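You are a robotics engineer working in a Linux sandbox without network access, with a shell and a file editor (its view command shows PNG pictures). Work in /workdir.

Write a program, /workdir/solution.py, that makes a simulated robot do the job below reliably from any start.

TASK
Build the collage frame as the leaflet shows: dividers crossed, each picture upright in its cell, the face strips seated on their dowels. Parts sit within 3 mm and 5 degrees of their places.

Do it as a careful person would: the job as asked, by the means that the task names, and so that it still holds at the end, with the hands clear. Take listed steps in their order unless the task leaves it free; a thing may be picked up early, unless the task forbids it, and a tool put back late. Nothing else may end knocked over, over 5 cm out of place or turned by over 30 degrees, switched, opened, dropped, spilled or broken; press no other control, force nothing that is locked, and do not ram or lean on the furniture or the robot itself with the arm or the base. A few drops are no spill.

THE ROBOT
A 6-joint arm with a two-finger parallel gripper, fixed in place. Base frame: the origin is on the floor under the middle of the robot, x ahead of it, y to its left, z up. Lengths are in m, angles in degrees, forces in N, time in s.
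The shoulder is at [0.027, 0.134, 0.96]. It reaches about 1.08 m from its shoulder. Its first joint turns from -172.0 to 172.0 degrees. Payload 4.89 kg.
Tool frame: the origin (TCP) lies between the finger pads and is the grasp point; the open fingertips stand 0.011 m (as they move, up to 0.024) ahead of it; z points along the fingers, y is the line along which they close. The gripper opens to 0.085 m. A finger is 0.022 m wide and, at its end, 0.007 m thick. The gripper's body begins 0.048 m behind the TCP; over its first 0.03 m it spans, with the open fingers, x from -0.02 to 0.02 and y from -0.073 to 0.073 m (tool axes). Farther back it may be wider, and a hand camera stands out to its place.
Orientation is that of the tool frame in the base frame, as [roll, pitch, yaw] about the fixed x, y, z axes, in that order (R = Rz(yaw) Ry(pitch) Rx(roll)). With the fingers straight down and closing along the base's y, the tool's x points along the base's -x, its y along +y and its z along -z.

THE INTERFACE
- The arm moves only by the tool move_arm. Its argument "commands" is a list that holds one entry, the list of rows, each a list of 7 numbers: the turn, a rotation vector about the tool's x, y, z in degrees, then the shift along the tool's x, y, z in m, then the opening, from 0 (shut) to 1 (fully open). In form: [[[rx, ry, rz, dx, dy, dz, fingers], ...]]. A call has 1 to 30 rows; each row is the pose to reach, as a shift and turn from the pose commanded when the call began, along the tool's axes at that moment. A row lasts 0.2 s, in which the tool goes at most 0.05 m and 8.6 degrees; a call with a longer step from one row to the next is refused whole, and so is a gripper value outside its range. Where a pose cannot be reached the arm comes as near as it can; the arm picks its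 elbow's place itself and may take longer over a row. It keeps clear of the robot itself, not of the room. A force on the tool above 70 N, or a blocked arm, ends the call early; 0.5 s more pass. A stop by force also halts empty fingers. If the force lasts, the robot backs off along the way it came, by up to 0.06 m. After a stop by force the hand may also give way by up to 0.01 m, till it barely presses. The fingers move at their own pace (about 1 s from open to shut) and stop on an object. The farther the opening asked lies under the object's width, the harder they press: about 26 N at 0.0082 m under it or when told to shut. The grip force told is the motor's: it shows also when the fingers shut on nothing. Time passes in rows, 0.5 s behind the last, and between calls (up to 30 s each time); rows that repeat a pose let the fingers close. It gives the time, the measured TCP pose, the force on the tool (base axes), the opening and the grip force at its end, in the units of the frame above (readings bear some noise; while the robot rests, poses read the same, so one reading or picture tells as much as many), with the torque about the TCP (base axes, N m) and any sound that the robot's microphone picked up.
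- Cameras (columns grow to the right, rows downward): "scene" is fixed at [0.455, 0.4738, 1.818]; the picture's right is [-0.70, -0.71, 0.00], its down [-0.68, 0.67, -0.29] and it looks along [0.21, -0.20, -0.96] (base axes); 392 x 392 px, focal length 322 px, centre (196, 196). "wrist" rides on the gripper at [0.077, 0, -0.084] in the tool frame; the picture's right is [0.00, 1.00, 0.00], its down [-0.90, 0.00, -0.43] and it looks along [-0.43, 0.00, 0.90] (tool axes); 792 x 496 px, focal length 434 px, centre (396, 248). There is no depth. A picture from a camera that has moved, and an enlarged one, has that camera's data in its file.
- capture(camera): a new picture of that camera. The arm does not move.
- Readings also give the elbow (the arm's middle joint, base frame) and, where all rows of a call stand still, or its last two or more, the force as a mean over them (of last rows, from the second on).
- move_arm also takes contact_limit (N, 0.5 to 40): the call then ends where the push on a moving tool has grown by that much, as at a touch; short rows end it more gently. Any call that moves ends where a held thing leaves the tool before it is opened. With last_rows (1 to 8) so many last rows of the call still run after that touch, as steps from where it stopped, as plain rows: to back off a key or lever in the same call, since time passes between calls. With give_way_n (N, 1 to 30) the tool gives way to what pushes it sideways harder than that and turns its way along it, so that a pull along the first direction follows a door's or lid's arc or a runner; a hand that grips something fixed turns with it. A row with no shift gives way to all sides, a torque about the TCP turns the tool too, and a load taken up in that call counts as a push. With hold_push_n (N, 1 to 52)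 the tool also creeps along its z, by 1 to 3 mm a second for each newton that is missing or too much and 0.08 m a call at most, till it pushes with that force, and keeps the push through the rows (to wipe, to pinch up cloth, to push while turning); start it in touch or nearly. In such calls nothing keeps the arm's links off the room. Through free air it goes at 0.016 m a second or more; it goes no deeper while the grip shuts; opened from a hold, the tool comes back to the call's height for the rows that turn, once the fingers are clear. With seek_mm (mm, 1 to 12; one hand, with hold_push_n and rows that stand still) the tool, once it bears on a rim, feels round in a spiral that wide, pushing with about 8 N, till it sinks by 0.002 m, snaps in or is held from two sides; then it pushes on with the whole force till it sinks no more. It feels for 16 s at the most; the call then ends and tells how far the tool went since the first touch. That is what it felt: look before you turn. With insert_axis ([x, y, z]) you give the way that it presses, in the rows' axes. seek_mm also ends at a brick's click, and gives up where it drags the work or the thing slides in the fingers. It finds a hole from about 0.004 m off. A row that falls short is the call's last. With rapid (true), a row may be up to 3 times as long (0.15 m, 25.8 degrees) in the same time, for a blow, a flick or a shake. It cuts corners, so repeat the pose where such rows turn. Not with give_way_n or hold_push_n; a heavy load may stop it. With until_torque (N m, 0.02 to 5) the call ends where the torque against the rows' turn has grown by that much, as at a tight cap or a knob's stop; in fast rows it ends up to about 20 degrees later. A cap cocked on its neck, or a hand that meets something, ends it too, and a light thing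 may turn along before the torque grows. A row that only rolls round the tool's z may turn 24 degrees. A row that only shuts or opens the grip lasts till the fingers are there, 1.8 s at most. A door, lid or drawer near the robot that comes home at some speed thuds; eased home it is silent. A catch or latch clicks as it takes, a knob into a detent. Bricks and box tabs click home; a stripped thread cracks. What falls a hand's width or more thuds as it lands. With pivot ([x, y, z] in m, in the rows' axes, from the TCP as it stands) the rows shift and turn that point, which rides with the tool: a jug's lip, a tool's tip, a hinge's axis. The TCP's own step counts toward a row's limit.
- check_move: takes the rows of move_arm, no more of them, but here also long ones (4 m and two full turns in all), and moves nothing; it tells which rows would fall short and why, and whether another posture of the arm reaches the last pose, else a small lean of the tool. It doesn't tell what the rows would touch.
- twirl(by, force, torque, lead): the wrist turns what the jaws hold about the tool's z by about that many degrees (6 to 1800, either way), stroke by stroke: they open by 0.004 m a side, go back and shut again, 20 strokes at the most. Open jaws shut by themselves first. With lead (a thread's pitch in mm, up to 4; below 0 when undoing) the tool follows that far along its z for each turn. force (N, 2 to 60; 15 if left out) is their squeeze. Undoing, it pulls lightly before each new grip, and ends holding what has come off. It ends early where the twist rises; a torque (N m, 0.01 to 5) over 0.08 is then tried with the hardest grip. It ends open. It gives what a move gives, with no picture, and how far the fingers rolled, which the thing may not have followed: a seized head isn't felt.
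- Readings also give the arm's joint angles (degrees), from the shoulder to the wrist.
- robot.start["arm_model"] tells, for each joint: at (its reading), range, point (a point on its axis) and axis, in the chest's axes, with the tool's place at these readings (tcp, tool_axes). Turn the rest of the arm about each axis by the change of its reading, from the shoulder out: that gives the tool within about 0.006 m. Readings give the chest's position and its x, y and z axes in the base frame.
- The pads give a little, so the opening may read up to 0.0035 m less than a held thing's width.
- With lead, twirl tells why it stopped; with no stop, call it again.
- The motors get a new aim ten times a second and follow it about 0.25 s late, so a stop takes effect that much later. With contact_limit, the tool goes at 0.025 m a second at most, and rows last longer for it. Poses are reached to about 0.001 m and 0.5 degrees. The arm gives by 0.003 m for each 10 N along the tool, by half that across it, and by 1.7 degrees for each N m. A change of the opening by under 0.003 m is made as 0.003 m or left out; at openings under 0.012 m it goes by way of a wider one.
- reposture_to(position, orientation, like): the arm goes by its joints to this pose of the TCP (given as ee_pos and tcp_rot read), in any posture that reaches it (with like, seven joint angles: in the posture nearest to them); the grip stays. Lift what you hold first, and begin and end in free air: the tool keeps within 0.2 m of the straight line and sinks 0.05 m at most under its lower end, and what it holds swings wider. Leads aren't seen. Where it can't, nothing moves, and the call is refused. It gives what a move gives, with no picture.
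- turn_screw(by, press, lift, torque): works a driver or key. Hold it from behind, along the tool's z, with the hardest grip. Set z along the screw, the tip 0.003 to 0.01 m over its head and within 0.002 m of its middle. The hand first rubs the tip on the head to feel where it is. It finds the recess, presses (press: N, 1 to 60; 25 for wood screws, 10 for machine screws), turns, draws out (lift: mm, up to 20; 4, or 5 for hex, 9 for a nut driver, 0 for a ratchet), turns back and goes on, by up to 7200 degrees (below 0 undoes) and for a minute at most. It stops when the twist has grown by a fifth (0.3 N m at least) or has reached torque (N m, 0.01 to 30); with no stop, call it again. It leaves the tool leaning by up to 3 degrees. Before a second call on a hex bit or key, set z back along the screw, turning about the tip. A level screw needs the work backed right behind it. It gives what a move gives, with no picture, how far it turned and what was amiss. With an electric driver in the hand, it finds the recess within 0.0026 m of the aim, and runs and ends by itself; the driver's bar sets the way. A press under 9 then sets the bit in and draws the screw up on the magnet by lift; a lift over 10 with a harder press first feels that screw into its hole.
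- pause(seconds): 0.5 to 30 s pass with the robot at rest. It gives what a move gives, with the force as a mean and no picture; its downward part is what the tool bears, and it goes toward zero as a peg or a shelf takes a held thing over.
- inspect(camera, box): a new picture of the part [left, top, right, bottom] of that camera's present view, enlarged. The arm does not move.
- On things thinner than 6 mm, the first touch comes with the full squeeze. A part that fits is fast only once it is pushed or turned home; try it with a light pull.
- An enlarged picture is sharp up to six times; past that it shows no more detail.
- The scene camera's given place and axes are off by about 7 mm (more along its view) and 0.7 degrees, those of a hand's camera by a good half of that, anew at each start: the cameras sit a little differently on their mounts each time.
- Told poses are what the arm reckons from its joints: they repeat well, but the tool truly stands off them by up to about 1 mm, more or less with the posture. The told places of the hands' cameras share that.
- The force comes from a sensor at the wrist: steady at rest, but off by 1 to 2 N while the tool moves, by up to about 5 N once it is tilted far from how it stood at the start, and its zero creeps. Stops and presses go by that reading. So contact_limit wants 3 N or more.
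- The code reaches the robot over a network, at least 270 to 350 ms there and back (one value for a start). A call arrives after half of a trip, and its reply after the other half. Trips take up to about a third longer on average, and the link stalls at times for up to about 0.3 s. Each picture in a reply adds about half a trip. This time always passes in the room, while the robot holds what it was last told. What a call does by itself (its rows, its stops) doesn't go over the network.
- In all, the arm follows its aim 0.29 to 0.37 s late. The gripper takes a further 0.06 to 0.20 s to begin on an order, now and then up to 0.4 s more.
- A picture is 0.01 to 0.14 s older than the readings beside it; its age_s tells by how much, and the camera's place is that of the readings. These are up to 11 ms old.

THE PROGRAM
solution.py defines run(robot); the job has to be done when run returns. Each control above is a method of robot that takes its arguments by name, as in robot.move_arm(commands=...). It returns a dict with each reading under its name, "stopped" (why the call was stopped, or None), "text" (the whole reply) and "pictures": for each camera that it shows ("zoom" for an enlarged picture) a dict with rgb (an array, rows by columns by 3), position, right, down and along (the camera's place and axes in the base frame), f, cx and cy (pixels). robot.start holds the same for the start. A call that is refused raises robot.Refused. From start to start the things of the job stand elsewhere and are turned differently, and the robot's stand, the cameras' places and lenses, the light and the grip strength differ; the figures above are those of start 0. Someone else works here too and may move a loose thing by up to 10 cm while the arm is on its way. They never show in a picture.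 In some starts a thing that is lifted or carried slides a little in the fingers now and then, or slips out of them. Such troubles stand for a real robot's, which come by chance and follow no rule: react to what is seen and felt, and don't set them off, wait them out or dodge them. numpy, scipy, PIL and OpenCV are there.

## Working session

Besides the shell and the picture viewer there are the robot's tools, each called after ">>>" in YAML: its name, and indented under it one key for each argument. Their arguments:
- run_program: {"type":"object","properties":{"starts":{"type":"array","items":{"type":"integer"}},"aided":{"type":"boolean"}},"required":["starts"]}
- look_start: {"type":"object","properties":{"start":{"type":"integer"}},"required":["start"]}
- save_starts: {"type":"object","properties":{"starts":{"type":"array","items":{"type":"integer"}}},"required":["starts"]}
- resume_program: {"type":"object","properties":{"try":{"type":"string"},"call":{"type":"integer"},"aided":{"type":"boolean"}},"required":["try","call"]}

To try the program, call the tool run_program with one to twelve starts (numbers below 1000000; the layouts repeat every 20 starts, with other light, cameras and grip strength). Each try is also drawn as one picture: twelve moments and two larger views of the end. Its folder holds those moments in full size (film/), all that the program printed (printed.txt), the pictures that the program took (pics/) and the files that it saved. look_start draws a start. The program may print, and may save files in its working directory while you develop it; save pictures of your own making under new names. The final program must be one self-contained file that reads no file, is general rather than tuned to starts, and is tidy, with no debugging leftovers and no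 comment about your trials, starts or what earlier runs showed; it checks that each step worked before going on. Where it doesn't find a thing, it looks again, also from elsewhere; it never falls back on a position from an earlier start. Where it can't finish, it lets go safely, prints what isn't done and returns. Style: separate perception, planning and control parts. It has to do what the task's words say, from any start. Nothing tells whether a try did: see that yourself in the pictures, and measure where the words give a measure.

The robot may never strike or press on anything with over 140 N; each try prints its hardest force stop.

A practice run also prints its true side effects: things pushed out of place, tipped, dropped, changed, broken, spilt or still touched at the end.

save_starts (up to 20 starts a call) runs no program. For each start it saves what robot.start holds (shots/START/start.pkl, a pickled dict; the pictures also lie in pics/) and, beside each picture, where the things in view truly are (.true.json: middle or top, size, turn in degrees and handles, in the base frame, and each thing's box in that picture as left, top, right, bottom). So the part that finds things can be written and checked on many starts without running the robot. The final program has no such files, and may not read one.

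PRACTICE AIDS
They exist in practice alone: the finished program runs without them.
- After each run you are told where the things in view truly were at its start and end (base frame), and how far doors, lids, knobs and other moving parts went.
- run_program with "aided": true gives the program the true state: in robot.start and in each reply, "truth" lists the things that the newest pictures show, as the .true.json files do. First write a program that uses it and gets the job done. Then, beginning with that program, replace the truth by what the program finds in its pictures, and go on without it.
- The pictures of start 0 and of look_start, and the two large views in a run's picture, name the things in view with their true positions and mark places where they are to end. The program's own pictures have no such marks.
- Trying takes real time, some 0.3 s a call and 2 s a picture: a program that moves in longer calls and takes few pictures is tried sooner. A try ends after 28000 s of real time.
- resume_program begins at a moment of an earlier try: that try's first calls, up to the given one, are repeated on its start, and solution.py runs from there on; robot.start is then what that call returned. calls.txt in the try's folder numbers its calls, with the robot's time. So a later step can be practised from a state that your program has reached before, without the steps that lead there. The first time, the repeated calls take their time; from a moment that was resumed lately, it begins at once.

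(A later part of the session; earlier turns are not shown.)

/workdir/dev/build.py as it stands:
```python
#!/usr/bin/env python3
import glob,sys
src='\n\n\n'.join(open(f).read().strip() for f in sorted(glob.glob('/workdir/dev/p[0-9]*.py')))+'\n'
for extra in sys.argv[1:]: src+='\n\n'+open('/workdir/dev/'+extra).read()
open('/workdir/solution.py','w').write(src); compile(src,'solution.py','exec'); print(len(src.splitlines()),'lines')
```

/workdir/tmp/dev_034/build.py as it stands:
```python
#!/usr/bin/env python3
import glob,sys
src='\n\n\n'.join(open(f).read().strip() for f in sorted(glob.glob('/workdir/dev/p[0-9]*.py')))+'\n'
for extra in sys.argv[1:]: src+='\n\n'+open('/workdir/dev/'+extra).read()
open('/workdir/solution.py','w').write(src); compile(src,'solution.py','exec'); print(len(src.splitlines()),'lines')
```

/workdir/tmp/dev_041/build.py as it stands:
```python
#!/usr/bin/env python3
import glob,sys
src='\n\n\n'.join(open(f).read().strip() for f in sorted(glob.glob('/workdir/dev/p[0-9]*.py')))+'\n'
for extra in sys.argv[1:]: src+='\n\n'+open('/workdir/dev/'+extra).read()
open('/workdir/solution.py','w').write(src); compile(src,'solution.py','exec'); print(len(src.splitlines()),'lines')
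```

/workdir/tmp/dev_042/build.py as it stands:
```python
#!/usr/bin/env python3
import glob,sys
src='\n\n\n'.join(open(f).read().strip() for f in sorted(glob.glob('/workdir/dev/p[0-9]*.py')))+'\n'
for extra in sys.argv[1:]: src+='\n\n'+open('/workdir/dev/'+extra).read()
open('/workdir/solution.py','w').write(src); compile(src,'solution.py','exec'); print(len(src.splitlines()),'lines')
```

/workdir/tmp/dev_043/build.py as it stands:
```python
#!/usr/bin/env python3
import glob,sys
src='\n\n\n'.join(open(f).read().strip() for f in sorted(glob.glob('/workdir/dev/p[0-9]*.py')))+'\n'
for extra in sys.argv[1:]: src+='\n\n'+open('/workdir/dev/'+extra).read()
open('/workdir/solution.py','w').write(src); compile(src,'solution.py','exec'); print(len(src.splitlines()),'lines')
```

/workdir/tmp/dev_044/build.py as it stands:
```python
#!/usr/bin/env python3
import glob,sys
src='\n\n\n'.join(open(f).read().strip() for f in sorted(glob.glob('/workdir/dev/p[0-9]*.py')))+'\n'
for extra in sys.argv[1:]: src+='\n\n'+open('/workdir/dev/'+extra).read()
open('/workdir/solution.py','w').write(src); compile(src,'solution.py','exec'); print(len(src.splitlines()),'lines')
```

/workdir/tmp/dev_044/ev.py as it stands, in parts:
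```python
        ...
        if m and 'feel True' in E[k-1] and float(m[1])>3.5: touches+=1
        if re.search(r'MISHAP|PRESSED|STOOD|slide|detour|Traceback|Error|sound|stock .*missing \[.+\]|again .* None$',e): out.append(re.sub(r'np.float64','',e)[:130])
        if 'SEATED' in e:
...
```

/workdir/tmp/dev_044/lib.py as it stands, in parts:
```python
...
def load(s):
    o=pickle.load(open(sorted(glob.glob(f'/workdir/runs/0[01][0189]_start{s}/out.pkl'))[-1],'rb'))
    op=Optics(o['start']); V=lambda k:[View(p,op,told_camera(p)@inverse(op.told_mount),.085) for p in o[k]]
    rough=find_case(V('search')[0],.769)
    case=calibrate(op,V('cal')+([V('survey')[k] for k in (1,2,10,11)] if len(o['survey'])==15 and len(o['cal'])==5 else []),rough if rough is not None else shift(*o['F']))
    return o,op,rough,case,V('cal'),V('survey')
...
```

>>> run_program:
  starts: [325,324,328,322,327,329]
  aided: true

```text
start 325: the program ran to its end; ended at 1080 s after 438 calls; force stops 0; side effects: none; picture: runs/044_start325/film.png
truly, at the start (base frame, m): long divider middle [0.625, 0.218, 0.756], turned -90.0 degrees; long divider middle [0.585, 0.218, 0.756], turned -90.0 degrees; short divider middle [0.615, 0.498, 0.756], turned -90.0 degrees; short divider middle [0.58, 0.498, 0.756], turned -90.0 degrees; picture block middle [0.719, -0.192, 0.758], turned 151.0 degrees; picture block middle [0.733, -0.078, 0.758], turned -108.0 degrees; picture block middle [0.908, -0.051, 0.756], turned -139.0 degrees; picture block middle [0.901, -0.142, 0.757], turned 35.0 degrees; picture block middle [0.609, -0.16, 0.758], turned -168.0 degrees; picture block middle [0.785, 0.012, 0.758], turned -20.0 degrees; picture block middle [0.809, -0.119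, 0.758], turned 85.0 degrees; picture block middle [0.583, 0.073, 0.758], turned 103.0 degrees; picture block middle [0.625, -0.051, 0.758], turned 179.0 degrees; long face strip middle [0.765, 0.406, 0.764], turned 0.0 degrees; short face strip middle [0.765, 0.474, 0.764], turned 0.0 degrees; long face strip middle [0.744, 0.677, 0.755], turned 174.0 degrees
truly, at the end (base frame, m): long divider middle [0.74, 0.218, 0.762], turned -90.0 degrees; long divider middle [0.79, 0.218, 0.762], turned -90.0 degrees; short divider middle [0.615, 0.498, 0.756], turned -90.0 degrees; short divider middle [0.58, 0.498, 0.756], turned -90.0 degrees; picture block middle [0.719, -0.192, 0.758], turned 151.0 degrees; picture block middle [0.733, -0.078, 0.758], turned -108.0 degrees; picture block middle [0.909, -0.051, 0.755], turned -139.0 degrees; picture block middle [0.902, -0.142, 0.757], turned 35.0 degrees; picture block middle [0.609, -0.16, 0.758], turned -168.0 degrees; picture block middle [0.785, 0.012, 0.758], turned -20.0 degrees; picture block middle [0.809, -0.119, 0.758], turned 85.0 degrees; picture block middle [0.583, 0.073, 0.758], turned 103.0 degrees; picture block middle [0.625, -0.051, 0.758], turned 179.0 degrees; long face strip middle [0.769, 0.41, 0.764], turned 2.0 degrees; short face strip middle [0.765, 0.474, 0.764], turned 0.0 degrees; long face strip middle [0.744, 0.677, 0.755], turned 174.0 degrees
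long divider: staged drop
long divider: staged drop
long divider: staged drop
Not done: short divider, short divider, blue picture, orange picture, green picture, yellow picture, red picture, teal picture, purple picture, brown picture, pink picture, long face strip, long face strip, short face strip, short face strip
filled 2 mishaps 3 real 1093

start 324: the program ran to its end; ended at 786 s after 318 calls; force stops 0; side effects: none; picture: runs/044_start324/film.png
truly, at the start (base frame, m): long divider middle [0.525, 0.218, 0.756], turned -90.0 degrees; long divider middle [0.485, 0.218, 0.756], turned -90.0 degrees; short divider middle [0.515, 0.498, 0.756], turned -90.0 degrees; short divider middle [0.48, 0.498, 0.756], turned -90.0 degrees; picture block middle [0.458, -0.065, 0.756], turned -114.0 degrees; picture block middle [0.734, -0.067, 0.758], turned 165.0 degrees; picture block middle [0.561, -0.046, 0.758], turned 106.0 degrees; picture block middle [0.808, -0.169, 0.755], turned -121.0 degrees; picture block middle [0.492, -0.142, 0.758], turned -173.0 degrees; picture block middle [0.628, 0.05, 0.758], turned -27.0 degrees; picture block middle [0.64, -0.08, 0.758], turned 160.0 degrees; picture block middle [0.656, -0.162, 0.758], turned 122.0 degrees; picture block middle [0.521, -0.222, 0.756], turned 137.0 degrees; long face strip middle [0.665, 0.406, 0.764], turned 0.0 degrees; short face strip middle [0.665, 0.474, 0.764], turned 0.0 degrees; long face strip middle [0.649, 0.657, 0.761], turned -29.0 degrees
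truly, at the end (base frame, m): long divider middle [0.641, 0.218, 0.762], turned 90.0 degrees; long divider middle [0.689, 0.218, 0.762], turned -90.0 degrees; short divider middle [0.515, 0.498, 0.756], turned -90.0 degrees; short divider middle [0.48, 0.498, 0.756], turned -90.0 degrees; picture block middle [0.457, -0.065, 0.756], turned -113.0 degrees; picture block middle [0.734, -0.067, 0.758], turned 165.0 degrees; picture block middle [0.561, -0.046, 0.758], turned 106.0 degrees; picture block middle [0.809, -0.169, 0.755], turned -121.0 degrees; picture block middle [0.492, -0.142, 0.758], turned -173.0 degrees; picture block middle [0.628, 0.05, 0.758], turned -27.0 degrees; picture block middle [0.64, -0.08, 0.758], turned 161.0 degrees; picture block middle [0.656, -0.162, 0.758], turned 122.0 degrees; picture block middle [0.521, -0.223, 0.756], turned 137.0 degrees; long face strip middle [0.665, 0.406, 0.764], turned 0.0 degrees; short face strip middle [0.665, 0.474, 0.764], turned 0.0 degrees; long face strip middle [0.649, 0.657, 0.761], turned -29.0 degrees
long divider: staged drop
long divider: staged drop
long divider: staged drop
Not done: short divider, short divider, blue picture, orange picture, green picture, yellow picture, red picture, teal picture, purple picture, brown picture, pink picture, long face strip, long face strip, short face strip, short face strip
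filled 2 mishaps 3 real 852

start 328: the program ran to its end; ended at 889 s after 357 calls; force stops 0; side effects: none; picture: runs/044_start328/film.png
truly, at the start (base frame, m): long divider middle [0.675, 0.118, 0.756], turned -90.0 degrees; long divider middle [0.635, 0.118, 0.756], turned -90.0 degrees; short divider middle [0.665, 0.398, 0.756], turned -90.0 degrees; short divider middle [0.619, 0.346, 0.756], turned 76.0 degrees; picture block middle [0.6, -0.241, 0.754], turned 94.0 degrees; picture block middle [0.619, -0.077, 0.758], turned 57.0 degrees; picture block middle [0.69, -0.167, 0.758], turned -90.0 degrees; picture block middle [0.831, -0.285, 0.758], turned 140.0 degrees; picture block middle [0.69, -0.262, 0.758], turned -90.0 degrees; picture block middle [0.95, -0.195, 0.757], turned 76.0 degrees; picture block middle [0.786, -0.167, 0.758], turned 125.0 degrees; picture block middle [0.804, -0.075, 0.758], turned -21.0 degrees; picture block middle [0.905, -0.094, 0.758], turned 19.0 degrees; long face strip middle [0.815, 0.306, 0.764], turned 0.0 degrees; short face strip middle [0.815, 0.374, 0.764], turned 0.0 degrees; long face strip middle [0.815, 0.51, 0.764], turned 0.0 degrees
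truly, at the end (base frame, m): long divider middle [0.79, 0.119, 0.762], turned -90.0 degrees; long divider middle [0.84, 0.118, 0.762], turned -90.0 degrees; short divider middle [0.665, 0.398, 0.756], turned -90.0 degrees; short divider middle [0.619, 0.346, 0.756], turned 76.0 degrees; picture block middle [0.599, -0.241, 0.754], turned 94.0 degrees; picture block middle [0.619, -0.077, 0.758], turned 57.0 degrees; picture block middle [0.69, -0.167, 0.758], turned -90.0 degrees; picture block middle [0.831, -0.285, 0.758], turned 140.0 degrees; picture block middle [0.69, -0.262, 0.758], turned -90.0 degrees; picture block middle [0.951, -0.195, 0.757], turned 76.0 degrees; picture block middle [0.786, -0.167, 0.758], turned 125.0 degrees; picture block middle [0.804, -0.075, 0.758], turned -21.0 degrees; picture block middle [0.905, -0.094, 0.758], turned 19.0 degrees; long face strip middle [0.815, 0.306, 0.764], turned 0.0 degrees; short face strip middle [0.815, 0.374, 0.764], turned 0.0 degrees; long face strip middle [0.815, 0.51, 0.764], turned 0.0 degrees
long divider: staged drop
long divider: staged drop
long divider: staged drop
Not done: short divider, short divider, blue picture, orange picture, green picture, yellow picture, red picture, teal picture, purple picture, brown picture, pink picture, long face strip, long face strip, short face strip, short face strip
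filled 2 mishaps 3 real 918

start 322: the program ran to its end; ended at 1213 s after 484 calls; force stops 0; side effects: none; picture: runs/044_start322/film.png
truly, at the start (base frame, m): long divider middle [0.577, 0.107, 0.756], turned -86.0 degrees; long divider middle [0.506, 0.105, 0.747], turned -93.0 degrees; short divider middle [0.564, 0.421, 0.756], turned 94.0 degrees; short divider middle [0.53, 0.348, 0.756], turned -90.0 degrees; picture block middle [0.681, -0.359, 0.758], turned 119.0 degrees; picture block middle [0.843, -0.215, 0.758], turned 65.0 degrees; picture block middle [0.52, -0.369, 0.757], turned 130.0 degrees; picture block middle [0.782, -0.342, 0.758], turned -79.0 degrees; picture block middle [0.578, -0.099, 0.758], turned -142.0 degrees; picture block middle [0.744, -0.179, 0.758], turned -154.0 degrees; picture block middle [0.684, -0.257, 0.758], turned 142.0 degrees; picture block middle [0.525, -0.214, 0.758], turned -3.0 degrees; picture block middle [0.523, -0.289, 0.758], turned 92.0 degrees; long face strip middle [0.715, 0.256, 0.764], turned 0.0 degrees; short face strip middle [0.763, 0.325, 0.764], turned 173.0 degrees; long face strip middle [0.715, 0.46, 0.764], turned 0.0 degrees
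truly, at the end (base frame, m): long divider middle [0.691, 0.069, 0.762], turned 90.0 degrees; long divider middle [0.74, 0.068, 0.762], turned 90.0 degrees; short divider middle [0.564, 0.422, 0.756], turned 94.0 degrees; short divider middle [0.53, 0.348, 0.756], turned -90.0 degrees; picture block middle [0.681, -0.359, 0.758], turned 119.0 degrees; picture block middle [0.843, -0.215, 0.758], turned 65.0 degrees; picture block middle [0.52, -0.37, 0.756], turned 130.0 degrees; picture block middle [0.782, -0.342, 0.758], turned -79.0 degrees; picture block middle [0.578, -0.099, 0.758], turned -142.0 degrees; picture block middle [0.744, -0.179, 0.758], turned -154.0 degrees; picture block middle [0.684, -0.257, 0.758], turned 142.0 degrees; picture block middle [0.525, -0.214, 0.758], turned -3.0 degrees; picture block middle [0.523, -0.289, 0.758], turned 92.0 degrees; long face strip middle [0.719, 0.255, 0.764], turned 0.0 degrees; short face strip middle [0.763, 0.325, 0.764], turned 173.0 degrees; long face strip middle [0.715, 0.46, 0.764], turned 0.0 degrees
long divider: staged drop
long divider: staged drop
long divider: staged drop
Not done: short divider, short divider, blue picture, orange picture, green picture, yellow picture, red picture, teal picture, purple picture, brown picture, pink picture, long face strip, long face strip, short face strip, short face strip
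filled 2 mishaps 3 real 1202

start 327: the program ran to its end; ended at 745 s after 313 calls; force stops 0; side effects: none; picture: runs/044_start327/film.png
truly, at the start (base frame, m): long divider middle [0.625, 0.118, 0.756], turned -90.0 degrees; long divider middle [0.585, 0.118, 0.756], turned -90.0 degrees; short divider middle [0.615, 0.398, 0.756], turned -90.0 degrees; short divider middle [0.58, 0.398, 0.756], turned -90.0 degrees; picture block middle [0.711, -0.163, 0.758], turned 6.0 degrees; picture block middle [0.89, -0.21, 0.758], turned 139.0 degrees; picture block middle [0.809, -0.058, 0.758], turned -127.0 degrees; picture block middle [0.559, -0.255, 0.757], turned 139.0 degrees; picture block middle [0.688, -0.267, 0.758], turned -84.0 degrees; picture block middle [0.801, -0.16, 0.758], turned -138.0 degrees; picture block middle [0.576, -0.11, 0.758], turned -74.0 degrees; picture block middle [0.888, -0.066, 0.758], turned -92.0 degrees; picture block middle [0.834, -0.309, 0.758], turned 154.0 degrees; long face strip middle [0.765, 0.306, 0.764], turned 0.0 degrees; short face strip middle [0.765, 0.374, 0.764], turned 0.0 degrees; long face strip middle [0.771, 0.54, 0.764], turned 11.0 degrees
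truly, at the end (base frame, m): long divider middle [0.74, 0.118, 0.762], turned 90.0 degrees; long divider middle [0.789, 0.118, 0.762], turned -90.0 degrees; short divider middle [0.615, 0.398, 0.756], turned -90.0 degrees; short divider middle [0.58, 0.398, 0.756], turned -90.0 degrees; picture block middle [0.711, -0.163, 0.758], turned 6.0 degrees; picture block middle [0.89, -0.21, 0.758], turned 139.0 degrees; picture block middle [0.809, -0.058, 0.758], turned -127.0 degrees; picture block middle [0.559, -0.255, 0.757], turned 139.0 degrees; picture block middle [0.688, -0.267, 0.758], turned -84.0 degrees; picture block middle [0.801, -0.16, 0.758], turned -138.0 degrees; picture block middle [0.576, -0.11, 0.758], turned -74.0 degrees; picture block middle [0.888, -0.066, 0.758], turned -92.0 degrees; picture block middle [0.834, -0.309, 0.758], turned 154.0 degrees; long face strip middle [0.765, 0.306, 0.764], turned 0.0 degrees; short face strip middle [0.765, 0.374, 0.764], turned 0.0 degrees; long face strip middle [0.771, 0.54, 0.764], turned 11.0 degrees
long divider: staged drop
long divider: staged drop
long divider: staged drop
Not done: short divider, short divider, blue picture, orange picture, green picture, yellow picture, red picture, teal picture, purple picture, brown picture, pink picture, long face strip, long face strip, short face strip, short face strip
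filled 2 mishaps 3 real 822

start 329: the program ran to its end; ended at 1016 s after 417 calls; force stops 0; side effects: none; picture: runs/044_start329/film.png
truly, at the start (base frame, m): long divider middle [0.475, 0.118, 0.756], turned -90.0 degrees; long divider middle [0.401, 0.133, 0.747], turned 88.0 degrees; short divider middle [0.465, 0.398, 0.756], turned -90.0 degrees; short divider middle [0.405, 0.512, 0.754], turned -109.0 degrees; picture block middle [0.711, -0.246, 0.758], turned -13.0 degrees; picture block middle [0.751, -0.167, 0.757], turned -116.0 degrees; picture block middle [0.578, -0.183, 0.758], turned -93.0 degrees; picture block middle [0.691, -0.325, 0.755], turned -104.0 degrees; picture block middle [0.411, -0.227, 0.757], turned -62.0 degrees; picture block middle [0.55, -0.085, 0.758], turned 20.0 degrees; picture block middle [0.595, -0.278, 0.758], turned 141.0 degrees; picture block middle [0.424, -0.076, 0.758], turned 168.0 degrees; picture block middle [0.497, -0.298, 0.758], turned -62.0 degrees; long face strip middle [0.615, 0.306, 0.764], turned 0.0 degrees; short face strip middle [0.615, 0.374, 0.764], turned 0.0 degrees; long face strip middle [0.589, 0.557, 0.758], turned -162.0 degrees
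truly, at the end (base frame, m): long divider middle [0.592, 0.119, 0.762], turned 90.0 degrees; long divider middle [0.64, 0.118, 0.762], turned -90.0 degrees; short divider middle [0.465, 0.398, 0.756], turned -90.0 degrees; short divider middle [0.405, 0.512, 0.754], turned -109.0 degrees; picture block middle [0.711, -0.246, 0.758], turned -13.0 degrees; picture block middle [0.752, -0.167, 0.757], turned -115.0 degrees; picture block middle [0.578, -0.183, 0.758], turned -93.0 degrees; picture block middle [0.691, -0.326, 0.755], turned -103.0 degrees; picture block middle [0.411, -0.227, 0.757], turned -62.0 degrees; picture block middle [0.55, -0.085, 0.758], turned 20.0 degrees; picture block middle [0.595, -0.278, 0.758], turned 141.0 degrees; picture block middle [0.424, -0.076, 0.758], turned 168.0 degrees; picture block middle [0.497, -0.298, 0.758], turned -62.0 degrees; long face strip middle [0.615, 0.306, 0.764], turned 0.0 degrees; short face strip middle [0.615, 0.374, 0.764], turned 0.0 degrees; long face strip middle [0.589, 0.557, 0.758], turned -162.0 degrees
long divider: staged drop
long divider: staged drop
long divider: staged drop
Not done: short divider, short divider, blue picture, orange picture, green picture, yellow picture, red picture, teal picture, purple picture, brown picture, pink picture, long face strip, long face strip, short face strip, short face strip
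filled 2 mishaps 3 real 1013
```

```bash
cd /workdir && python3 dev/build.py; for s in 325 322; do echo == $s; sed 's/np.float64//g' runs/044_start$s/events.txt | grep -E "STAGE| slide \(| clear \(|SLID|PUT|STOOD|PICK|stopped|slanted [0-9]|again long face|SEATED" | cut -c1-200; done
```

```text
2206 lines
== 325
[50 118s] PICK long divider cost 0.0 open 16 [-17.91, 0.0, 21.48, 0.0, 0.0, 0.0]
[59 138s] STAGE [-125.66, 2.24, 30.83, 7.04, 7.08, 90.74]
[77 177s] PICK long divider cost 0.0 open 16 [-17.91, 0.0, 21.48, 0.0, 0.0, 0.0]
[105 249s] SEATED long divider
[110 256s]  slide ([[-122.15, 1.22, -18.03, 69.18, 69.48, 69.58], [-120.15, 1.23, -18.03, 69.18, 69.48, 69.58], [-120.5, 61.23, -17.96, 69.18, 69.48, 69.58]], [0.0, 26.32, 0.0])
[122 295s]  SLID jams 0
[127 304s] PICK long divider cost 6.0 open 26 [80.0, 23.57, 0.0, 0.0, 127.28, 127.28]
[138 333s]  PUT [0.0, 61.0, 2.0, 0.0, 127.28, 127.28]
[143 343s] PICK long divider cost 0.0 open 26 [0.0, 20.57, 0.0, 0.0, 127.28, 127.28]
[162 396s]  STOOD
[167 406s] PICK long divider cost 0.0 open 16 [-17.91, 0.0, 21.48, 0.0, 0.0, 0.0]
[176 429s] STAGE [-105.46, 3.7, 34.52, 11.24, -11.35, -88.96]
[194 469s]  slide ([[-120.15, 3.66, -17.53, -68.64, -70.15, 70.25], [-118.15, 3.7, -17.53, -68.64, -70.15, 70.25], [-119.91, 83.68, -17.46, -68.64, -70.15, 70.25]], [-0.03, -26.32, 0.0])
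[207 512s]  SLID jams 0
[212 520s] PICK long divider cost 5.0 open 26 [64.0, -23.57, 0.0, 0.0, 127.28, -127.28]
[222 548s]  PUT [0.0, 61.0, 2.0, -0.0, -127.28, 127.28]
[227 558s] PICK long divider cost 0.0 open 26 [0.0, -20.57, 0.0, 0.0, 127.28, -127.28]
[246 613s]  STOOD
[251 624s] PICK long divider cost 0.0 open 16 [-17.91, 0.0, 21.48, 0.0, 0.0, 0.0]
[260 645s] STAGE [-120.67, 3.73, 33.36, 11.54, -11.37, -88.24]
[278 683s]  slide ([[-115.11, 4.59, -12.5, 0.34, 0.3, 90.94], [-122.3, 11.55, -12.5, 0.34, 0.3, 90.94]], [25.0, 0.15, 31.32])
[289 720s]  SLID jams 0
[294 728s]  slide ([[-122.67, 10.38, -17.43, -69.67, -68.6, 68.73], [-118.67, 10.32, -17.44, -69.67, -68.6, 68.73], [-119.83, -69.67, -17.46, -69.67, -68.6, 68.73]], [-0.03, -26.32, -0.0])
[307 770s]  SLID jams 0
[312 778s] PICK long divider cost 5.5 open 26 [-72.0, -23.57, 0.0, 90.0, 0.0, 0.0]
[323 807s]  PUT [-0.0, -61.0, 2.0, -90.0, 0.0, -0.0]
[328 817s] PICK long divider cost 0.0 open 26 [0.0, -20.57, 0.0, 90.0, 0.0, 0.0]
[347 868s]  STOOD
[352 879s] PICK long divider cost 0.0 open 16 [-17.91, 0.0, 21.48, 0.0, 0.0, 0.0]
[434 1071s] SEATED long divider
== 322
[50 121s] PICK long divider cost 0.0 open 16 [-17.03, 0.0, 21.48, 0.0, 0.0, 0.0]
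[59 142s] STAGE [-126.39, 0.0, 34.99, 8.99, 8.63, 89.31]
[77 185s]  slide ([[-208.4, 37.34, -20.66, 0.96, 0.67, 87.26], [-212.43, 41.78, -20.66, 0.96, 0.67, 87.26]], [0.06, 0.44, 31.32])
[88 217s]  SLID jams 0
[93 227s] PICK long divider cost 6.4 open 8 [-81.03, 0.0, 21.48, 0.0, 0.0, 0.0]
[103 257s]  PUT [-69.0, -210.0, -13.0, 0.0, 0.0, 45.0]
[108 268s] PICK long divider cost 0.0 open 16 [-17.03, 0.0, 21.48, 0.0, 0.0, 0.0]
[144 358s] SEATED long divider
[149 366s]  slide ([[-115.59, 1.26, -17.98, 68.24, 70.79, 70.85], [-117.58, 1.18, -17.98, 68.24, 70.79, 70.85], [-119.78, 61.14, -17.93, 68.24, 70.79, 70.85]], [-25.02, 26.3, -1.5])
[161 402s]  SLID jams 0
[166 411s] PICK long divider cost 6.0 open 26 [80.0, 23.57, 0.0, 0.0, 127.28, 127.28]
[177 441s]  PUT [0.0, 61.0, 2.0, 0.0, 127.28, 127.28]
[182 451s] PICK long divider cost 0.0 open 26 [0.0, 20.57, 0.0, 0.0, 127.28, 127.28]
[201 504s]  STOOD
[206 515s] PICK long divider cost 0.0 open 16 [-17.03, 0.0, 21.48, 0.0, 0.0, 0.0]
[217 540s] STAGE [-112.2, 4.21, 35.07, 8.47, 8.59, 90.03]
[265 642s]  slide ([[-109.02, 3.38, -13.14, -4.62, -4.71, 89.0], [-123.39, -10.54, -13.14, -4.62, -4.71, 89.0]], [0.04, 3.44, 31.82])
[276 672s]  SLID jams 0
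[281 680s]  slide ([[-121.03, -7.58, -16.63, -69.67, -68.59, 68.45], [-121.03, -7.58, -16.63, -69.19, -69.33, 69.2], [-121.03, 92.42, -16.6, -69.19, -69.33, 69.2]], [-24.96, -26.37, -1.5])
[294 726s]  SLID jams 52
[299 735s]  slide ([[-119.08, 4.85, -17.31, -69.65, -68.66, 68.6], [-117.86, 84.85, -17.28, -69.65, -68.66, 68.6]], [0.02, -26.32, 0.0])
[311 776s]  SLID jams 104
[316 785s]  slide ([[-118.81, 4.98, -17.74, -69.77, -68.46, 68.39], [-122.81, 4.98, -17.74, -69.23, -69.31, 69.24], [-122.81, 84.98, -17.71, -69.23, -69.31, 69.24]], [-49.98, -26.36, -0.0])
[329 825s]  SLID jams 104
[334 833s] PICK long divider cost 4.5 open 26 [56.0, -23.57, 0.0, 0.0, 127.28, -127.28]
[345 863s]  PUT [0.0, 61.0, 2.0, -0.0, -127.28, 127.28]
[350 874s] PICK long divider cost 0.0 open 26 [0.0, -20.57, 0.0, 0.0, 127.28, -127.28]
[369 929s]  STOOD
[374 940s] PICK long divider cost 0.0 open 16 [17.03, 0.0, 21.48, 0.0, 0.0, 180.0]
[384 964s] STAGE [-125.8, 6.49, 19.46, -9.63, 10.07, -91.08]
[402 1002s]  slide ([[-118.91, 5.77, -17.42, 69.39, 69.29, 69.45], [-122.91, 5.76, -17.41, 69.39, 69.29, 69.45], [-123.0, 65.76, -17.38, 69.39, 69.29, 69.45]], [-24.94, 26.38, -0.0])
[414 1041s]  SLID jams 104
[419 1050s] PICK long divider cost 6.0 open 26 [80.0, 23.57, 0.0, 0.0, 127.28, 127.28]
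[430 1079s]  PUT [0.0, 61.0, 2.0, 0.0, 127.28, 127.28]
[435 1090s] PICK long divider cost 0.0 open 26 [0.0, 20.57, 0.0, 0.0, 127.28, 127.28]
[454 1143s]  STOOD
[459 1154s] PICK long divider cost 0.0 open 16 [-17.03, 0.0, 21.48, 0.0, 0.0, 0.0]
[480 1203s] SEATED long divider
```

```bash
cd /workdir && python3 dev/build.py && awk 'length>130{print FILENAME": "FNR": "length}' solution.py; python3 -m pyflakes solution.py 2>&1 | head; python3 - <<'EOF'
import ast,re,collections
s=open('/workdir/solution.py').read(); t=ast.parse(s)
names=[n.name for n in ast.walk(t) if isinstance(n,(ast.FunctionDef,ast.ClassDef))]
for n in t.body:
    if isinstance(n,ast.Assign):
        names+=[x.id for tg in n.targets for x in ast.walk(tg) if isinstance(x,ast.Name)]
print('unused:',[n for n in set(names) if len(re.findall(r'\b'+n+r'\b',s))<2 and not n.startswith('__')])
print(re.findall(r'.*(?:open\(|pickle|truth|_say|print\().*',s))
EOF
(time OMP_NUM_THREADS=1 timeout 560 python3 tmp/t_drop.py again strip $(cat tmp/R.txt)) 2>&1 | tail
```

```text
2206 lines
python3.13: No module named pyflakes
unused: []
['                print(f"{place.name}: {mishap}")', '        print("Not done: " + ", ".join(place.name for place in undone) if undone else "The frame is built.")', '        print(mishap)']
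031_start71 113 slant long face strip at [-40, 468, -18] rpy [-140, 0, -6] 57s
031_start71 114 slant long face strip at [-40, 482, -18] rpy [-139, 0, -3] 58s
031_start71 123 slant long face strip at [-35, 484, -16] rpy [-139, -1, -2] 55s
031_start71 125 slant long face strip at [-34, 480, -18] rpy [-139, 0, -3] 55s
030_start73 98 slide4+slant long face strip at [-12, 130, -4] rpy [128, 0, 0] 59s
030_start73 102 slant long face strip at [-25, 147, 3] rpy [-157, -8, -30] 52s

real	9m20.014s
user	0m0.360s
sys	0m0.075s
```

```bash
cd /workdir; ps aux | grep t_drop | grep -v grep | wc -l; OMP_NUM_THREADS=1 python3 tmp/t_drop.py again strip $(cat tmp/R.txt) > tmp/again_strip.txt 2>&1; grep -c STUCK tmp/again_strip.txt; tail -3 tmp/again_strip.txt
```

```text
0
Still running in the background as job /tmp/bash_jobs.1000/8a662e6213b5 (pid 16181).
```

```bash
cd /workdir && cat /tmp/bash_jobs.1000/8a662e6213b5/stdout; grep STUCK tmp/again_strip.txt; python3 dev/build.py && cp solution.py tmp/solution_final_c.py && rm -rf tmp/dev_045 && cp -r dev tmp/dev_045
```

```text
0
0
033_start108 135 slant short face strip at [-4, 132, -6] rpy [149, 0, -1] 105s
031_start61 157 clear6+clear6+clear10+slant short face strip at [0, 131, -7] rpy [-51, 0, 180] 43s
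Counter({'slant': 41, 'slide+detour': 23, 'clear+slant': 8, 'slide+slide+detour': 7, 'slide+slant': 5, 'slide+done': 2, 'clear+clear+slant': 2, 'clear+slide+slant': 2, 'clear+clear+clear+slant': 1})
2206 lines
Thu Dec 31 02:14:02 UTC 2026
```

>>> run_program:
  starts: [351,343,345,355,358,356,344]

```text
start 351: the program ran to its end; ended at 1247 s after 559 calls; force stops 0; side effects: none; picture: runs/045_start351/film.png
truly, at the start (base frame, m): long divider middle [0.758, 0.362, 0.756], turned -175.0 degrees; long divider middle [0.56, 0.314, 0.756], turned 91.0 degrees; short divider middle [0.565, 0.498, 0.756], turned -90.0 degrees; short divider middle [0.53, 0.498, 0.756], turned -90.0 degrees; picture block middle [0.86, -0.106, 0.755], turned -11.0 degrees; picture block middle [0.765, -0.095, 0.758], turned -63.0 degrees; picture block middle [0.535, -0.227, 0.755], turned 103.0 degrees; picture block middle [0.765, -0.202, 0.758], turned 45.0 degrees; picture block middle [0.656, -0.224, 0.755], turned -4.0 degrees; picture block middle [0.601, -0.08, 0.758], turned -2.0 degrees; picture block middle [0.685, 0.019, 0.758], turned -167.0 degrees; picture block middle [0.506, 0.061, 0.756], turned 179.0 degrees; picture block middle [0.518, -0.016, 0.758], turned -143.0 degrees; long face strip middle [0.715, 0.406, 0.764], turned 0.0 degrees; short face strip middle [0.715, 0.474, 0.764], turned 0.0 degrees; long face strip middle [0.681, 0.692, 0.753], turned 0.0 degrees
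truly, at the end (base frame, m): long divider middle [0.74, 0.218, 0.762], turned 90.0 degrees; long divider middle [0.691, 0.218, 0.762], turned -90.0 degrees; short divider middle [0.715, 0.188, 0.762], turned -180.0 degrees; short divider middle [0.715, 0.249, 0.762], turned -180.0 degrees; picture block middle [0.765, 0.28, 0.764], turned -90.0 degrees; picture block middle [0.765, 0.219, 0.764], turned -90.0 degrees; picture block middle [0.765, 0.158, 0.764], turned -90.0 degrees; picture block middle [0.716, 0.28, 0.764], turned -90.0 degrees; picture block middle [0.715, 0.219, 0.764], turned -89.0 degrees; picture block middle [0.715, 0.157, 0.764], turned -90.0 degrees; picture block middle [0.666, 0.28, 0.764], turned -90.0 degrees; picture block middle [0.667, 0.218, 0.764], turned -90.0 degrees; picture block middle [0.667, 0.157, 0.764], turned -90.0 degrees; long face strip middle [0.802, 0.218, 0.773], turned 90.0 degrees; short face strip middle [0.715, 0.113, 0.773], turned 0.0 degrees; long face strip middle [0.628, 0.218, 0.773], turned -90.0 degrees
The frame is built.

start 343: the program ran to its end; ended at 1897 s after 832 calls; force stops 0; side effects: none; picture: runs/045_start343/film.png
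truly, at the start (base frame, m): long divider middle [0.475, 0.068, 0.756], turned -90.0 degrees; long divider middle [0.435, 0.068, 0.756], turned -90.0 degrees; short divider middle [0.465, 0.348, 0.756], turned -90.0 degrees; short divider middle [0.433, 0.453, 0.756], turned -95.0 degrees; picture block middle [0.739, -0.23, 0.758], turned 68.0 degrees; picture block middle [0.728, -0.132, 0.758], turned -66.0 degrees; picture block middle [0.468, -0.07, 0.758], turned -11.0 degrees; picture block middle [0.621, -0.306, 0.758], turned -171.0 degrees; picture block middle [0.408, -0.147, 0.756], turned 173.0 degrees; picture block middle [0.553, -0.105, 0.758], turned 102.0 degrees; picture block middle [0.708, -0.316, 0.758], turned 36.0 degrees; picture block middle [0.407, -0.279, 0.756], turned -173.0 degrees; picture block middle [0.58, -0.217, 0.758], turned -90.0 degrees; long face strip middle [0.615, 0.256, 0.764], turned 0.0 degrees; short face strip middle [0.615, 0.324, 0.764], turned 0.0 degrees; long face strip middle [0.669, 0.522, 0.755], turned 177.0 degrees
truly, at the end (base frame, m): long divider middle [0.64, 0.068, 0.762], turned -90.0 degrees; long divider middle [0.59, 0.068, 0.762], turned -90.0 degrees; short divider middle [0.615, 0.037, 0.762], turned 180.0 degrees; short divider middle [0.615, 0.099, 0.762], turned 180.0 degrees; picture block middle [0.664, 0.129, 0.764], turned -91.0 degrees; picture block middle [0.664, 0.068, 0.764], turned -90.0 degrees; picture block middle [0.664, 0.007, 0.764], turned -90.0 degrees; picture block middle [0.616, 0.13, 0.764], turned -90.0 degrees; picture block middle [0.616, 0.067, 0.764], turned -90.0 degrees; picture block middle [0.614, 0.007, 0.764], turned -90.0 degrees; picture block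 middle [0.565, 0.129, 0.764], turned -90.0 degrees; picture block middle [0.566, 0.068, 0.764], turned -90.0 degrees; picture block middle [0.565, 0.007, 0.764], turned -90.0 degrees; long face strip middle [0.702, 0.068, 0.773], turned 90.0 degrees; short face strip middle [0.615, -0.037, 0.773], turned 0.0 degrees; long face strip middle [0.527, 0.068, 0.773], turned -90.0 degrees
long divider: the part slipped out of the fingers
long divider: the long divider did not go in
long divider: the part slipped out of the fingers
long divider: the part slipped out of the fingers
orange picture: the part slipped out of the fingers
brown picture: the brown picture is not in the fingers as it should be
The frame is built.

start 345: the program ran to its end; ended at 1224 s after 542 calls; force stops 0; side effects: none; picture: runs/045_start345/film.png
truly, at the start (base frame, m): long divider middle [0.625, 0.218, 0.756], turned -90.0 degrees; long divider middle [0.585, 0.218, 0.756], turned -90.0 degrees; short divider middle [0.615, 0.498, 0.756], turned -90.0 degrees; short divider middle [0.58, 0.498, 0.756], turned -90.0 degrees; picture block middle [0.719, -0.192, 0.758], turned 151.0 degrees; picture block middle [0.733, -0.078, 0.758], turned -108.0 degrees; picture block middle [0.908, -0.051, 0.756], turned -139.0 degrees; picture block middle [0.901, -0.142, 0.757], turned 35.0 degrees; picture block middle [0.609, -0.16, 0.758], turned -168.0 degrees; picture block middle [0.785, 0.012, 0.758], turned -20.0 degrees; picture block middle [0.809, -0.119, 0.758], turned 85.0 degrees; picture block middle [0.583, 0.073, 0.758], turned 104.0 degrees; picture block middle [0.625, -0.051, 0.758], turned 179.0 degrees; long face strip middle [0.765, 0.406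, 0.764], turned 0.0 degrees; short face strip middle [0.765, 0.474, 0.764], turned 0.0 degrees; long face strip middle [0.744, 0.678, 0.755], turned 174.0 degrees
truly, at the end (base frame, m): long divider middle [0.79, 0.218, 0.762], turned -90.0 degrees; long divider middle [0.741, 0.218, 0.762], turned -90.0 degrees; short divider middle [0.765, 0.187, 0.762], turned 180.0 degrees; short divider middle [0.765, 0.248, 0.762], turned -180.0 degrees; picture block middle [0.815, 0.279, 0.764], turned -90.0 degrees; picture block middle [0.814, 0.218, 0.764], turned -90.0 degrees; picture block middle [0.814, 0.157, 0.764], turned -90.0 degrees; picture block middle [0.766, 0.279, 0.764], turned -90.0 degrees; picture block middle [0.765, 0.217, 0.764], turned -90.0 degrees; picture block middle [0.765, 0.157, 0.764], turned -90.0 degrees; picture block middle [0.715, 0.278, 0.764], turned -90.0 degrees; picture block middle [0.716, 0.218, 0.764], turned -90.0 degrees; picture block middle [0.716, 0.157, 0.764], turned -90.0 degrees; long face strip middle [0.852, 0.218, 0.773], turned 90.0 degrees; short face strip middle [0.764, 0.113, 0.773], turned 0.0 degrees; long face strip middle [0.678, 0.218, 0.773], turned -90.0 degrees
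The frame is built.

start 355: the program ran to its end; ended at 1315 s after 562 calls; force stops 0; side effects: none; picture: runs/045_start355/film.png
truly, at the start (base frame, m): long divider middle [0.625, 0.268, 0.756], turned -90.0 degrees; long divider middle [0.585, 0.268, 0.756], turned -90.0 degrees; short divider middle [0.615, 0.548, 0.756], turned -90.0 degrees; short divider middle [0.58, 0.548, 0.756], turned -90.0 degrees; picture block middle [0.568, -0.02, 0.758], turned 10.0 degrees; picture block middle [0.82, 0.078, 0.758], turned -90.0 degrees; picture block middle [0.731, 0.033, 0.758], turned 87.0 degrees; picture block middle [0.626, -0.171, 0.756], turned -92.0 degrees; picture block middle [0.911, 0.013, 0.755], turned -116.0 degrees; picture block middle [0.904, -0.109, 0.756], turned 92.0 degrees; picture block middle [0.803, -0.004, 0.758], turned 54.0 degrees; picture block middle [0.705, -0.147, 0.758], turned -36.0 degrees; picture block middle [0.573, 0.095, 0.758], turned -101.0 degrees; long face strip middle [0.765, 0.456, 0.764], turned 0.0 degrees; short face strip middle [0.765, 0.524, 0.764], turned 0.0 degrees; long face strip middle [0.82, 0.702, 0.756], turned -21.0 degrees
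truly, at the end (base frame, m): long divider middle [0.79, 0.268, 0.762], turned -90.0 degrees; long divider middle [0.74, 0.268, 0.762], turned -90.0 degrees; short divider middle [0.765, 0.238, 0.762], turned -180.0 degrees; short divider middle [0.765, 0.299, 0.762], turned -180.0 degrees; picture block middle [0.814, 0.33, 0.764], turned -90.0 degrees; picture block middle [0.815, 0.269, 0.764], turned -90.0 degrees; picture block middle [0.815, 0.207, 0.764], turned -90.0 degrees; picture block middle [0.766, 0.33, 0.764], turned -90.0 degrees; picture block middle [0.764, 0.269, 0.764], turned -90.0 degrees; picture block middle [0.765, 0.207, 0.764], turned -90.0 degrees; picture block middle [0.716, 0.33, 0.764], turned -90.0 degrees; picture block middle [0.715, 0.268, 0.764], turned -90.0 degrees; picture block middle [0.716, 0.207, 0.764], turned -90.0 degrees; long face strip middle [0.852, 0.268, 0.773], turned 90.0 degrees; short face strip middle [0.765, 0.163, 0.773], turned 0.0 degrees; long face strip middle [0.678, 0.269, 0.773], turned -90.0 degrees
short face strip: the part slipped out of the fingers
The frame is built.

start 358: the program ran to its end; ended at 1398 s after 620 calls; force stops 0; side effects: none; picture: runs/045_start358/film.png
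truly, at the start (base frame, m): long divider middle [0.575, 0.218, 0.756], turned -90.0 degrees; long divider middle [0.498, 0.115, 0.742], turned 96.0 degrees; short divider middle [0.565, 0.498, 0.756], turned -90.0 degrees; short divider middle [0.521, 0.328, 0.756], turned -119.0 degrees; picture block middle [0.695, -0.177, 0.758], turned 88.0 degrees; picture block middle [0.774, 0.05, 0.758], turned -7.0 degrees; picture block middle [0.611, -0.063, 0.758], turned 62.0 degrees; picture block middle [0.857, -0.04, 0.756], turned -61.0 degrees; picture block middle [0.519, -0.178, 0.758], turned -93.0 degrees; picture block middle [0.531, -0.07, 0.758], turned -14.0 degrees; picture block middle [0.761, -0.102, 0.758], turned -173.0 degrees; picture block middle [0.627, 0.022, 0.758], turned -179.0 degrees; picture block middle [0.851, -0.149, 0.757], turned -144.0 degrees; long face strip middle [0.715, 0.406, 0.764], turned 0.0 degrees; short face strip middle [0.715, 0.474, 0.764], turned 0.0 degrees; long face strip middle [0.79, 0.664, 0.76], turned -153.0 degrees
truly, at the end (base frame, m): long divider middle [0.74, 0.219, 0.762], turned -90.0 degrees; long divider middle [0.691, 0.219, 0.762], turned 90.0 degrees; short divider middle [0.715, 0.249, 0.762], turned 180.0 degrees; short divider middle [0.715, 0.188, 0.762], turned 180.0 degrees; picture block middle [0.766, 0.28, 0.764], turned -90.0 degrees; picture block middle [0.765, 0.218, 0.764], turned -90.0 degrees; picture block middle [0.765, 0.156, 0.764], turned -90.0 degrees; picture block middle [0.716, 0.28, 0.764], turned -90.0 degrees; picture block middle [0.715, 0.219, 0.764], turned -90.0 degrees; picture block middle [0.715, 0.158, 0.764], turned -90.0 degrees; picture block middle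 [0.666, 0.28, 0.764], turned -89.0 degrees; picture block middle [0.667, 0.219, 0.764], turned -90.0 degrees; picture block middle [0.667, 0.157, 0.764], turned -90.0 degrees; long face strip middle [0.803, 0.218, 0.773], turned 90.0 degrees; short face strip middle [0.715, 0.113, 0.773], turned 0.0 degrees; long face strip middle [0.628, 0.219, 0.773], turned -90.0 degrees
purple picture: the part slipped out of the fingers
The frame is built.

start 356: the program ran to its end; ended at 1398 s after 603 calls; force stops 0; side effects: none; picture: runs/045_start356/film.png
truly, at the start (base frame, m): long divider middle [0.575, 0.218, 0.756], turned -90.0 degrees; long divider middle [0.494, 0.256, 0.746], turned 77.0 degrees; short divider middle [0.565, 0.498, 0.756], turned -90.0 degrees; short divider middle [0.5, 0.434, 0.748], turned 70.0 degrees; picture block middle [0.6, -0.08, 0.758], turned -31.0 degrees; picture block middle [0.82, 0.02, 0.758], turned -3.0 degrees; picture block middle [0.857, -0.059, 0.756], turned -123.0 degrees; picture block middle [0.7, -0.219, 0.757], turned 109.0 degrees; picture block middle [0.508, -0.034, 0.756], turned -62.0 degrees; picture block middle [0.735, 0.052, 0.758], turned -166.0 degrees; picture block middle [0.686, -0.082, 0.758], turned 80.0 degrees; picture block middle [0.505, 0.067, 0.756], turned 100.0 degrees; picture block middle [0.776, -0.165, 0.758], turned -76.0 degrees; long face strip middle [0.715, 0.406, 0.764], turned 0.0 degrees; short face strip middle [0.715, 0.474, 0.764], turned 0.0 degrees; long face strip middle [0.64, 0.628, 0.764], turned 10.0 degrees
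truly, at the end (base frame, m): long divider middle [0.74, 0.218, 0.762], turned -90.0 degrees; long divider middle [0.691, 0.218, 0.762], turned 90.0 degrees; short divider middle [0.716, 0.187, 0.762], turned 180.0 degrees; short divider middle [0.716, 0.249, 0.762], turned 0.0 degrees; picture block middle [0.765, 0.279, 0.764], turned -90.0 degrees; picture block middle [0.766, 0.217, 0.764], turned -90.0 degrees; picture block middle [0.765, 0.156, 0.764], turned -90.0 degrees; picture block middle [0.716, 0.279, 0.764], turned -90.0 degrees; picture block middle [0.716, 0.218, 0.764], turned -89.0 degrees; picture block middle [0.715, 0.157, 0.764], turned -90.0 degrees; picture block middle [0.666, 0.279, 0.764], turned -90.0 degrees; picture block middle [0.667, 0.218, 0.764], turned -90.0 degrees; picture block middle [0.667, 0.157, 0.764], turned -90.0 degrees; long face strip middle [0.802, 0.217, 0.773], turned 90.0 degrees; short face strip middle [0.716, 0.113, 0.773], turned 0.0 degrees; long face strip middle [0.629, 0.218, 0.773], turned -90.0 degrees
The frame is built.

start 344: the program ran to its end; ended at 1524 s after 683 calls; force stops 1, the hardest at 70 N; side effects: none; picture: runs/045_start344/film.png
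truly, at the start (base frame, m): long divider middle [0.525, 0.218, 0.756], turned -90.0 degrees; long divider middle [0.485, 0.218, 0.756], turned -90.0 degrees; short divider middle [0.515, 0.498, 0.756], turned -90.0 degrees; short divider middle [0.48, 0.498, 0.756], turned -90.0 degrees; picture block middle [0.458, -0.065, 0.756], turned -114.0 degrees; picture block middle [0.734, -0.067, 0.758], turned 165.0 degrees; picture block middle [0.561, -0.046, 0.758], turned 106.0 degrees; picture block middle [0.808, -0.169, 0.755], turned -121.0 degrees; picture block middle [0.492, -0.142, 0.758], turned -173.0 degrees; picture block middle [0.628, 0.05, 0.758], turned -27.0 degrees; picture block middle [0.64, -0.08, 0.758], turned 160.0 degrees; picture block middle [0.656, -0.162, 0.758], turned 122.0 degrees; picture block middle [0.521, -0.222, 0.756], turned 137.0 degrees; long face strip middle [0.665, 0.406, 0.764], turned 0.0 degrees; short face strip middle [0.665, 0.474, 0.764], turned 0.0 degrees; long face strip middle [0.649, 0.657, 0.761], turned -29.0 degrees
truly, at the end (base frame, m): long divider middle [0.689, 0.218, 0.762], turned -90.0 degrees; long divider middle [0.64, 0.218, 0.762], turned -90.0 degrees; short divider middle [0.664, 0.187, 0.762], turned 180.0 degrees; short divider middle [0.665, 0.249, 0.762], turned 0.0 degrees; picture block middle [0.714, 0.279, 0.764], turned -90.0 degrees; picture block middle [0.713, 0.217, 0.764], turned -90.0 degrees; picture block middle [0.714, 0.157, 0.764], turned -90.0 degrees; picture block middle [0.665, 0.279, 0.764], turned -90.0 degrees; picture block middle [0.665, 0.218, 0.764], turned -90.0 degrees; picture block middle [0.665, 0.157, 0.764], turned -90.0 degrees; picture block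 middle [0.616, 0.279, 0.764], turned -90.0 degrees; picture block middle [0.615, 0.219, 0.764], turned -90.0 degrees; picture block middle [0.615, 0.157, 0.764], turned -90.0 degrees; long face strip middle [0.752, 0.218, 0.773], turned 90.0 degrees; short face strip middle [0.664, 0.113, 0.773], turned 0.0 degrees; long face strip middle [0.577, 0.218, 0.773], turned -90.0 degrees
short divider: the part slipped out of the fingers
short divider: the part slipped out of the fingers
pink picture: the part slipped out of the fingers
The frame is built.
```

```bash
cd /workdir; head -3 runs/045_start344/calls.txt | cut -c1-300; cat runs/045_start344/printed.txt | cut -c1-200; grep -n -i "force\|stop" runs/045_start344/calls.txt | head -20 | cut -c1-300; ls runs/045_start344 runs/045_start344/film; ls runs/045_start344/pics | head -5
```

```text
1 2.9 s move_arm
2 3.1 s capture
3 6.1 s move_arm
short divider: the part slipped out of the fingers
short divider: the part slipped out of the fingers
pink picture: the part slipped out of the fingers
The frame is built.
runs/045_start344:
calls.txt
film
film.png
pics
printed.txt
solution.py

runs/045_start344/film:
00_0s.png
01_42s.png
02_124s.png
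03_180s.png
04_255s.png
05_359s.png
06_553s.png
07_760s.png
08_939s.png
09_1098s.png
10_1356s.png
11_1524s.png
000_scene.json
000_scene.png
000_wrist.json
000_wrist.png
002_wrist.json
```

```bash
cd /workdir && cat > tmp/t_seq.py <<'EOF'
import sys,glob,json,os,numpy as np
d=sys.argv[1]; calls=[l.split() for l in open(d+'/calls.txt')]
T={int(c[0]):float(c[1]) for c in calls}; prev=0; out=[]; dur=[]
for c in calls:
    n=int(c[0]); dt=T[n]-T.get(n-1,0)
    if c[3]=='capture':
        f=f'{d}/pics/{n:03d}_wrist.json'; j=json.load(open(f)) if os.path.exists(f) else None
        if int(sys.argv[2])<=n<=int(sys.argv[3]): print(n,int(T[n]),j and np.round(np.array(j['position'])*1e3).astype(int).tolist(),j and np.round(j['along'],1).tolist(),'|',' '.join('%.1f'%x for x in dur))
        dur=[]
    else: dur.append(dt)
EOF
cat runs/045_start344/pics/002_wrist.json | head -c 600; echo; python3 tmp/t_seq.py runs/045_start344 44 300
```

```text
{"position": [0.6557, 0.1705, 1.2584], "right": [-0.0003, 1.0, -0.0015], "down": [0.9279, 0.001, 0.3729], "along": [0.3729, -0.0013, -0.9279], "f": 433.8, "cx": 396.0, "cy": 248.0, "age_s": 0.025}
44 78 None None | 2.0
47 114 None None | 31.7 4.1
49 116 None None | 2.4
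52 124 None None | 4.2 3.3
56 132 None None | 3.4 2.1 2.1
60 140 None None | 3.2 2.3 1.6
71 169 [524, 122, 886] [0.0, 0.4, -0.9] | 2.8 3.1 3.1 3.2 3.2 2.9 1.7 2.0 3.4 3.8
73 172 None None | 2.6
76 177 [702, 123, 891] [-0.0, 0.4, -0.9] | 1.9 2.3
78 180 None None | 2.5
81 187 None None | 4.2 3.3
85 195 None None | 3.3 2.2 2.2
89 203 None None | 3.0 2.3 1.6
105 245 None None | 2.8 3.2 3.1 3.3 3.2 3.1 3.1 3.1 3.2 3.1 2.6 1.9 1.9 2.5 1.5
112 262 None None | 2.9 2.9 1.8 1.9 3.3 3.9
114 265 None None | 2.5
117 270 None None | 1.8 3.0
119 273 None None | 2.5
122 280 None None | 4.2 3.1
126 288 None None | 3.3 2.1 2.3
130 297 [652, 123, 892] [0.0, 0.4, -0.9] | 4.5 2.2 1.6
139 320 None None | 2.8 3.1 3.2 2.9 1.9 2.0 3.3 3.8
141 323 None None | 2.7
144 330 [562, 498, 980] [-0.0, -0.0, -1.0] | 1.9 3.9
146 332 [392, 498, 948] [0.7, 0.0, -0.7] | 2.5
149 340 [515, 420, 901] [-0.0, 0.4, -0.9] | 4.1 3.3
153 348 None None | 3.3 2.2 2.1
160 361 None None | 2.1 1.8 1.9 1.2 3.6 2.2
162 364 None None | 2.4
164 368 None None | 3.4
166 373 None None | 5.3
169 383 [666, 235, 985] [-0.0, -0.0, -1.0] | 6.3 2.7
171 385 [665, 66, 954] [0.0, 0.7, -0.7] | 2.5
174 394 [526, 498, 980] [-0.0, 0.0, -1.0] | 4.9 2.9
187 422 None None | 1.5 3.4 1.3 2.2 2.2 4.2 2.8 2.2 1.8 1.2 3.6 2.1
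189 425 None None | 2.3
191 429 None None | 3.5
193 434 None None | 5.3
196 445 [564, 399, 1040] [-0.2, 0.5, -0.8] | 5.2 5.0
198 448 [409, 435, 1040] [0.5, -0.2, -0.9] | 2.7
201 456 None None | 4.7 3.2
211 481 None None | 3.5 2.1 2.1 2.1 3.1 1.7 2.0 3.4 3.9
213 484 None None | 2.7
216 491 None None | 4.3 3.0
235 542 None None | 3.4 2.2 2.1 3.1 5.0 1.7 3.1 2.4 4.9 3.0 3.1 1.3 1.8 1.9 1.8 2.0 3.4 4.1
237 545 [589, 298, 918] [0.4, 0.0, -0.9] | 2.7
240 553 None None | 4.1 3.2
244 561 None None | 3.5 2.1 2.1
248 568 [666, 266, 994] [-0.0, -0.0, -1.0] | 3.6 2.2 1.5
258 591 None None | 2.8 3.1 3.2 3.2 2.4 1.9 2.0 2.4 1.5
268 614 None None | 2.7 3.2 3.1 3.2 2.6 2.0 1.9 2.5 1.5
275 631 None None | 2.8 3.0 1.7 1.9 3.4 3.8
277 634 None None | 2.7
280 641 [589, -16, 901] [0.4, -0.0, -0.9] | 1.9 4.6
282 644 None None | 2.5
285 648 None None | 2.1 1.7
289 657 None None | 3.3 2.9 2.2
291 662 None None | 4.8
299 679 [585, 238, 891] [0.4, -0.0, -0.9] | 2.4 3.1 2.9 1.9 1.9 2.2 2.2
```

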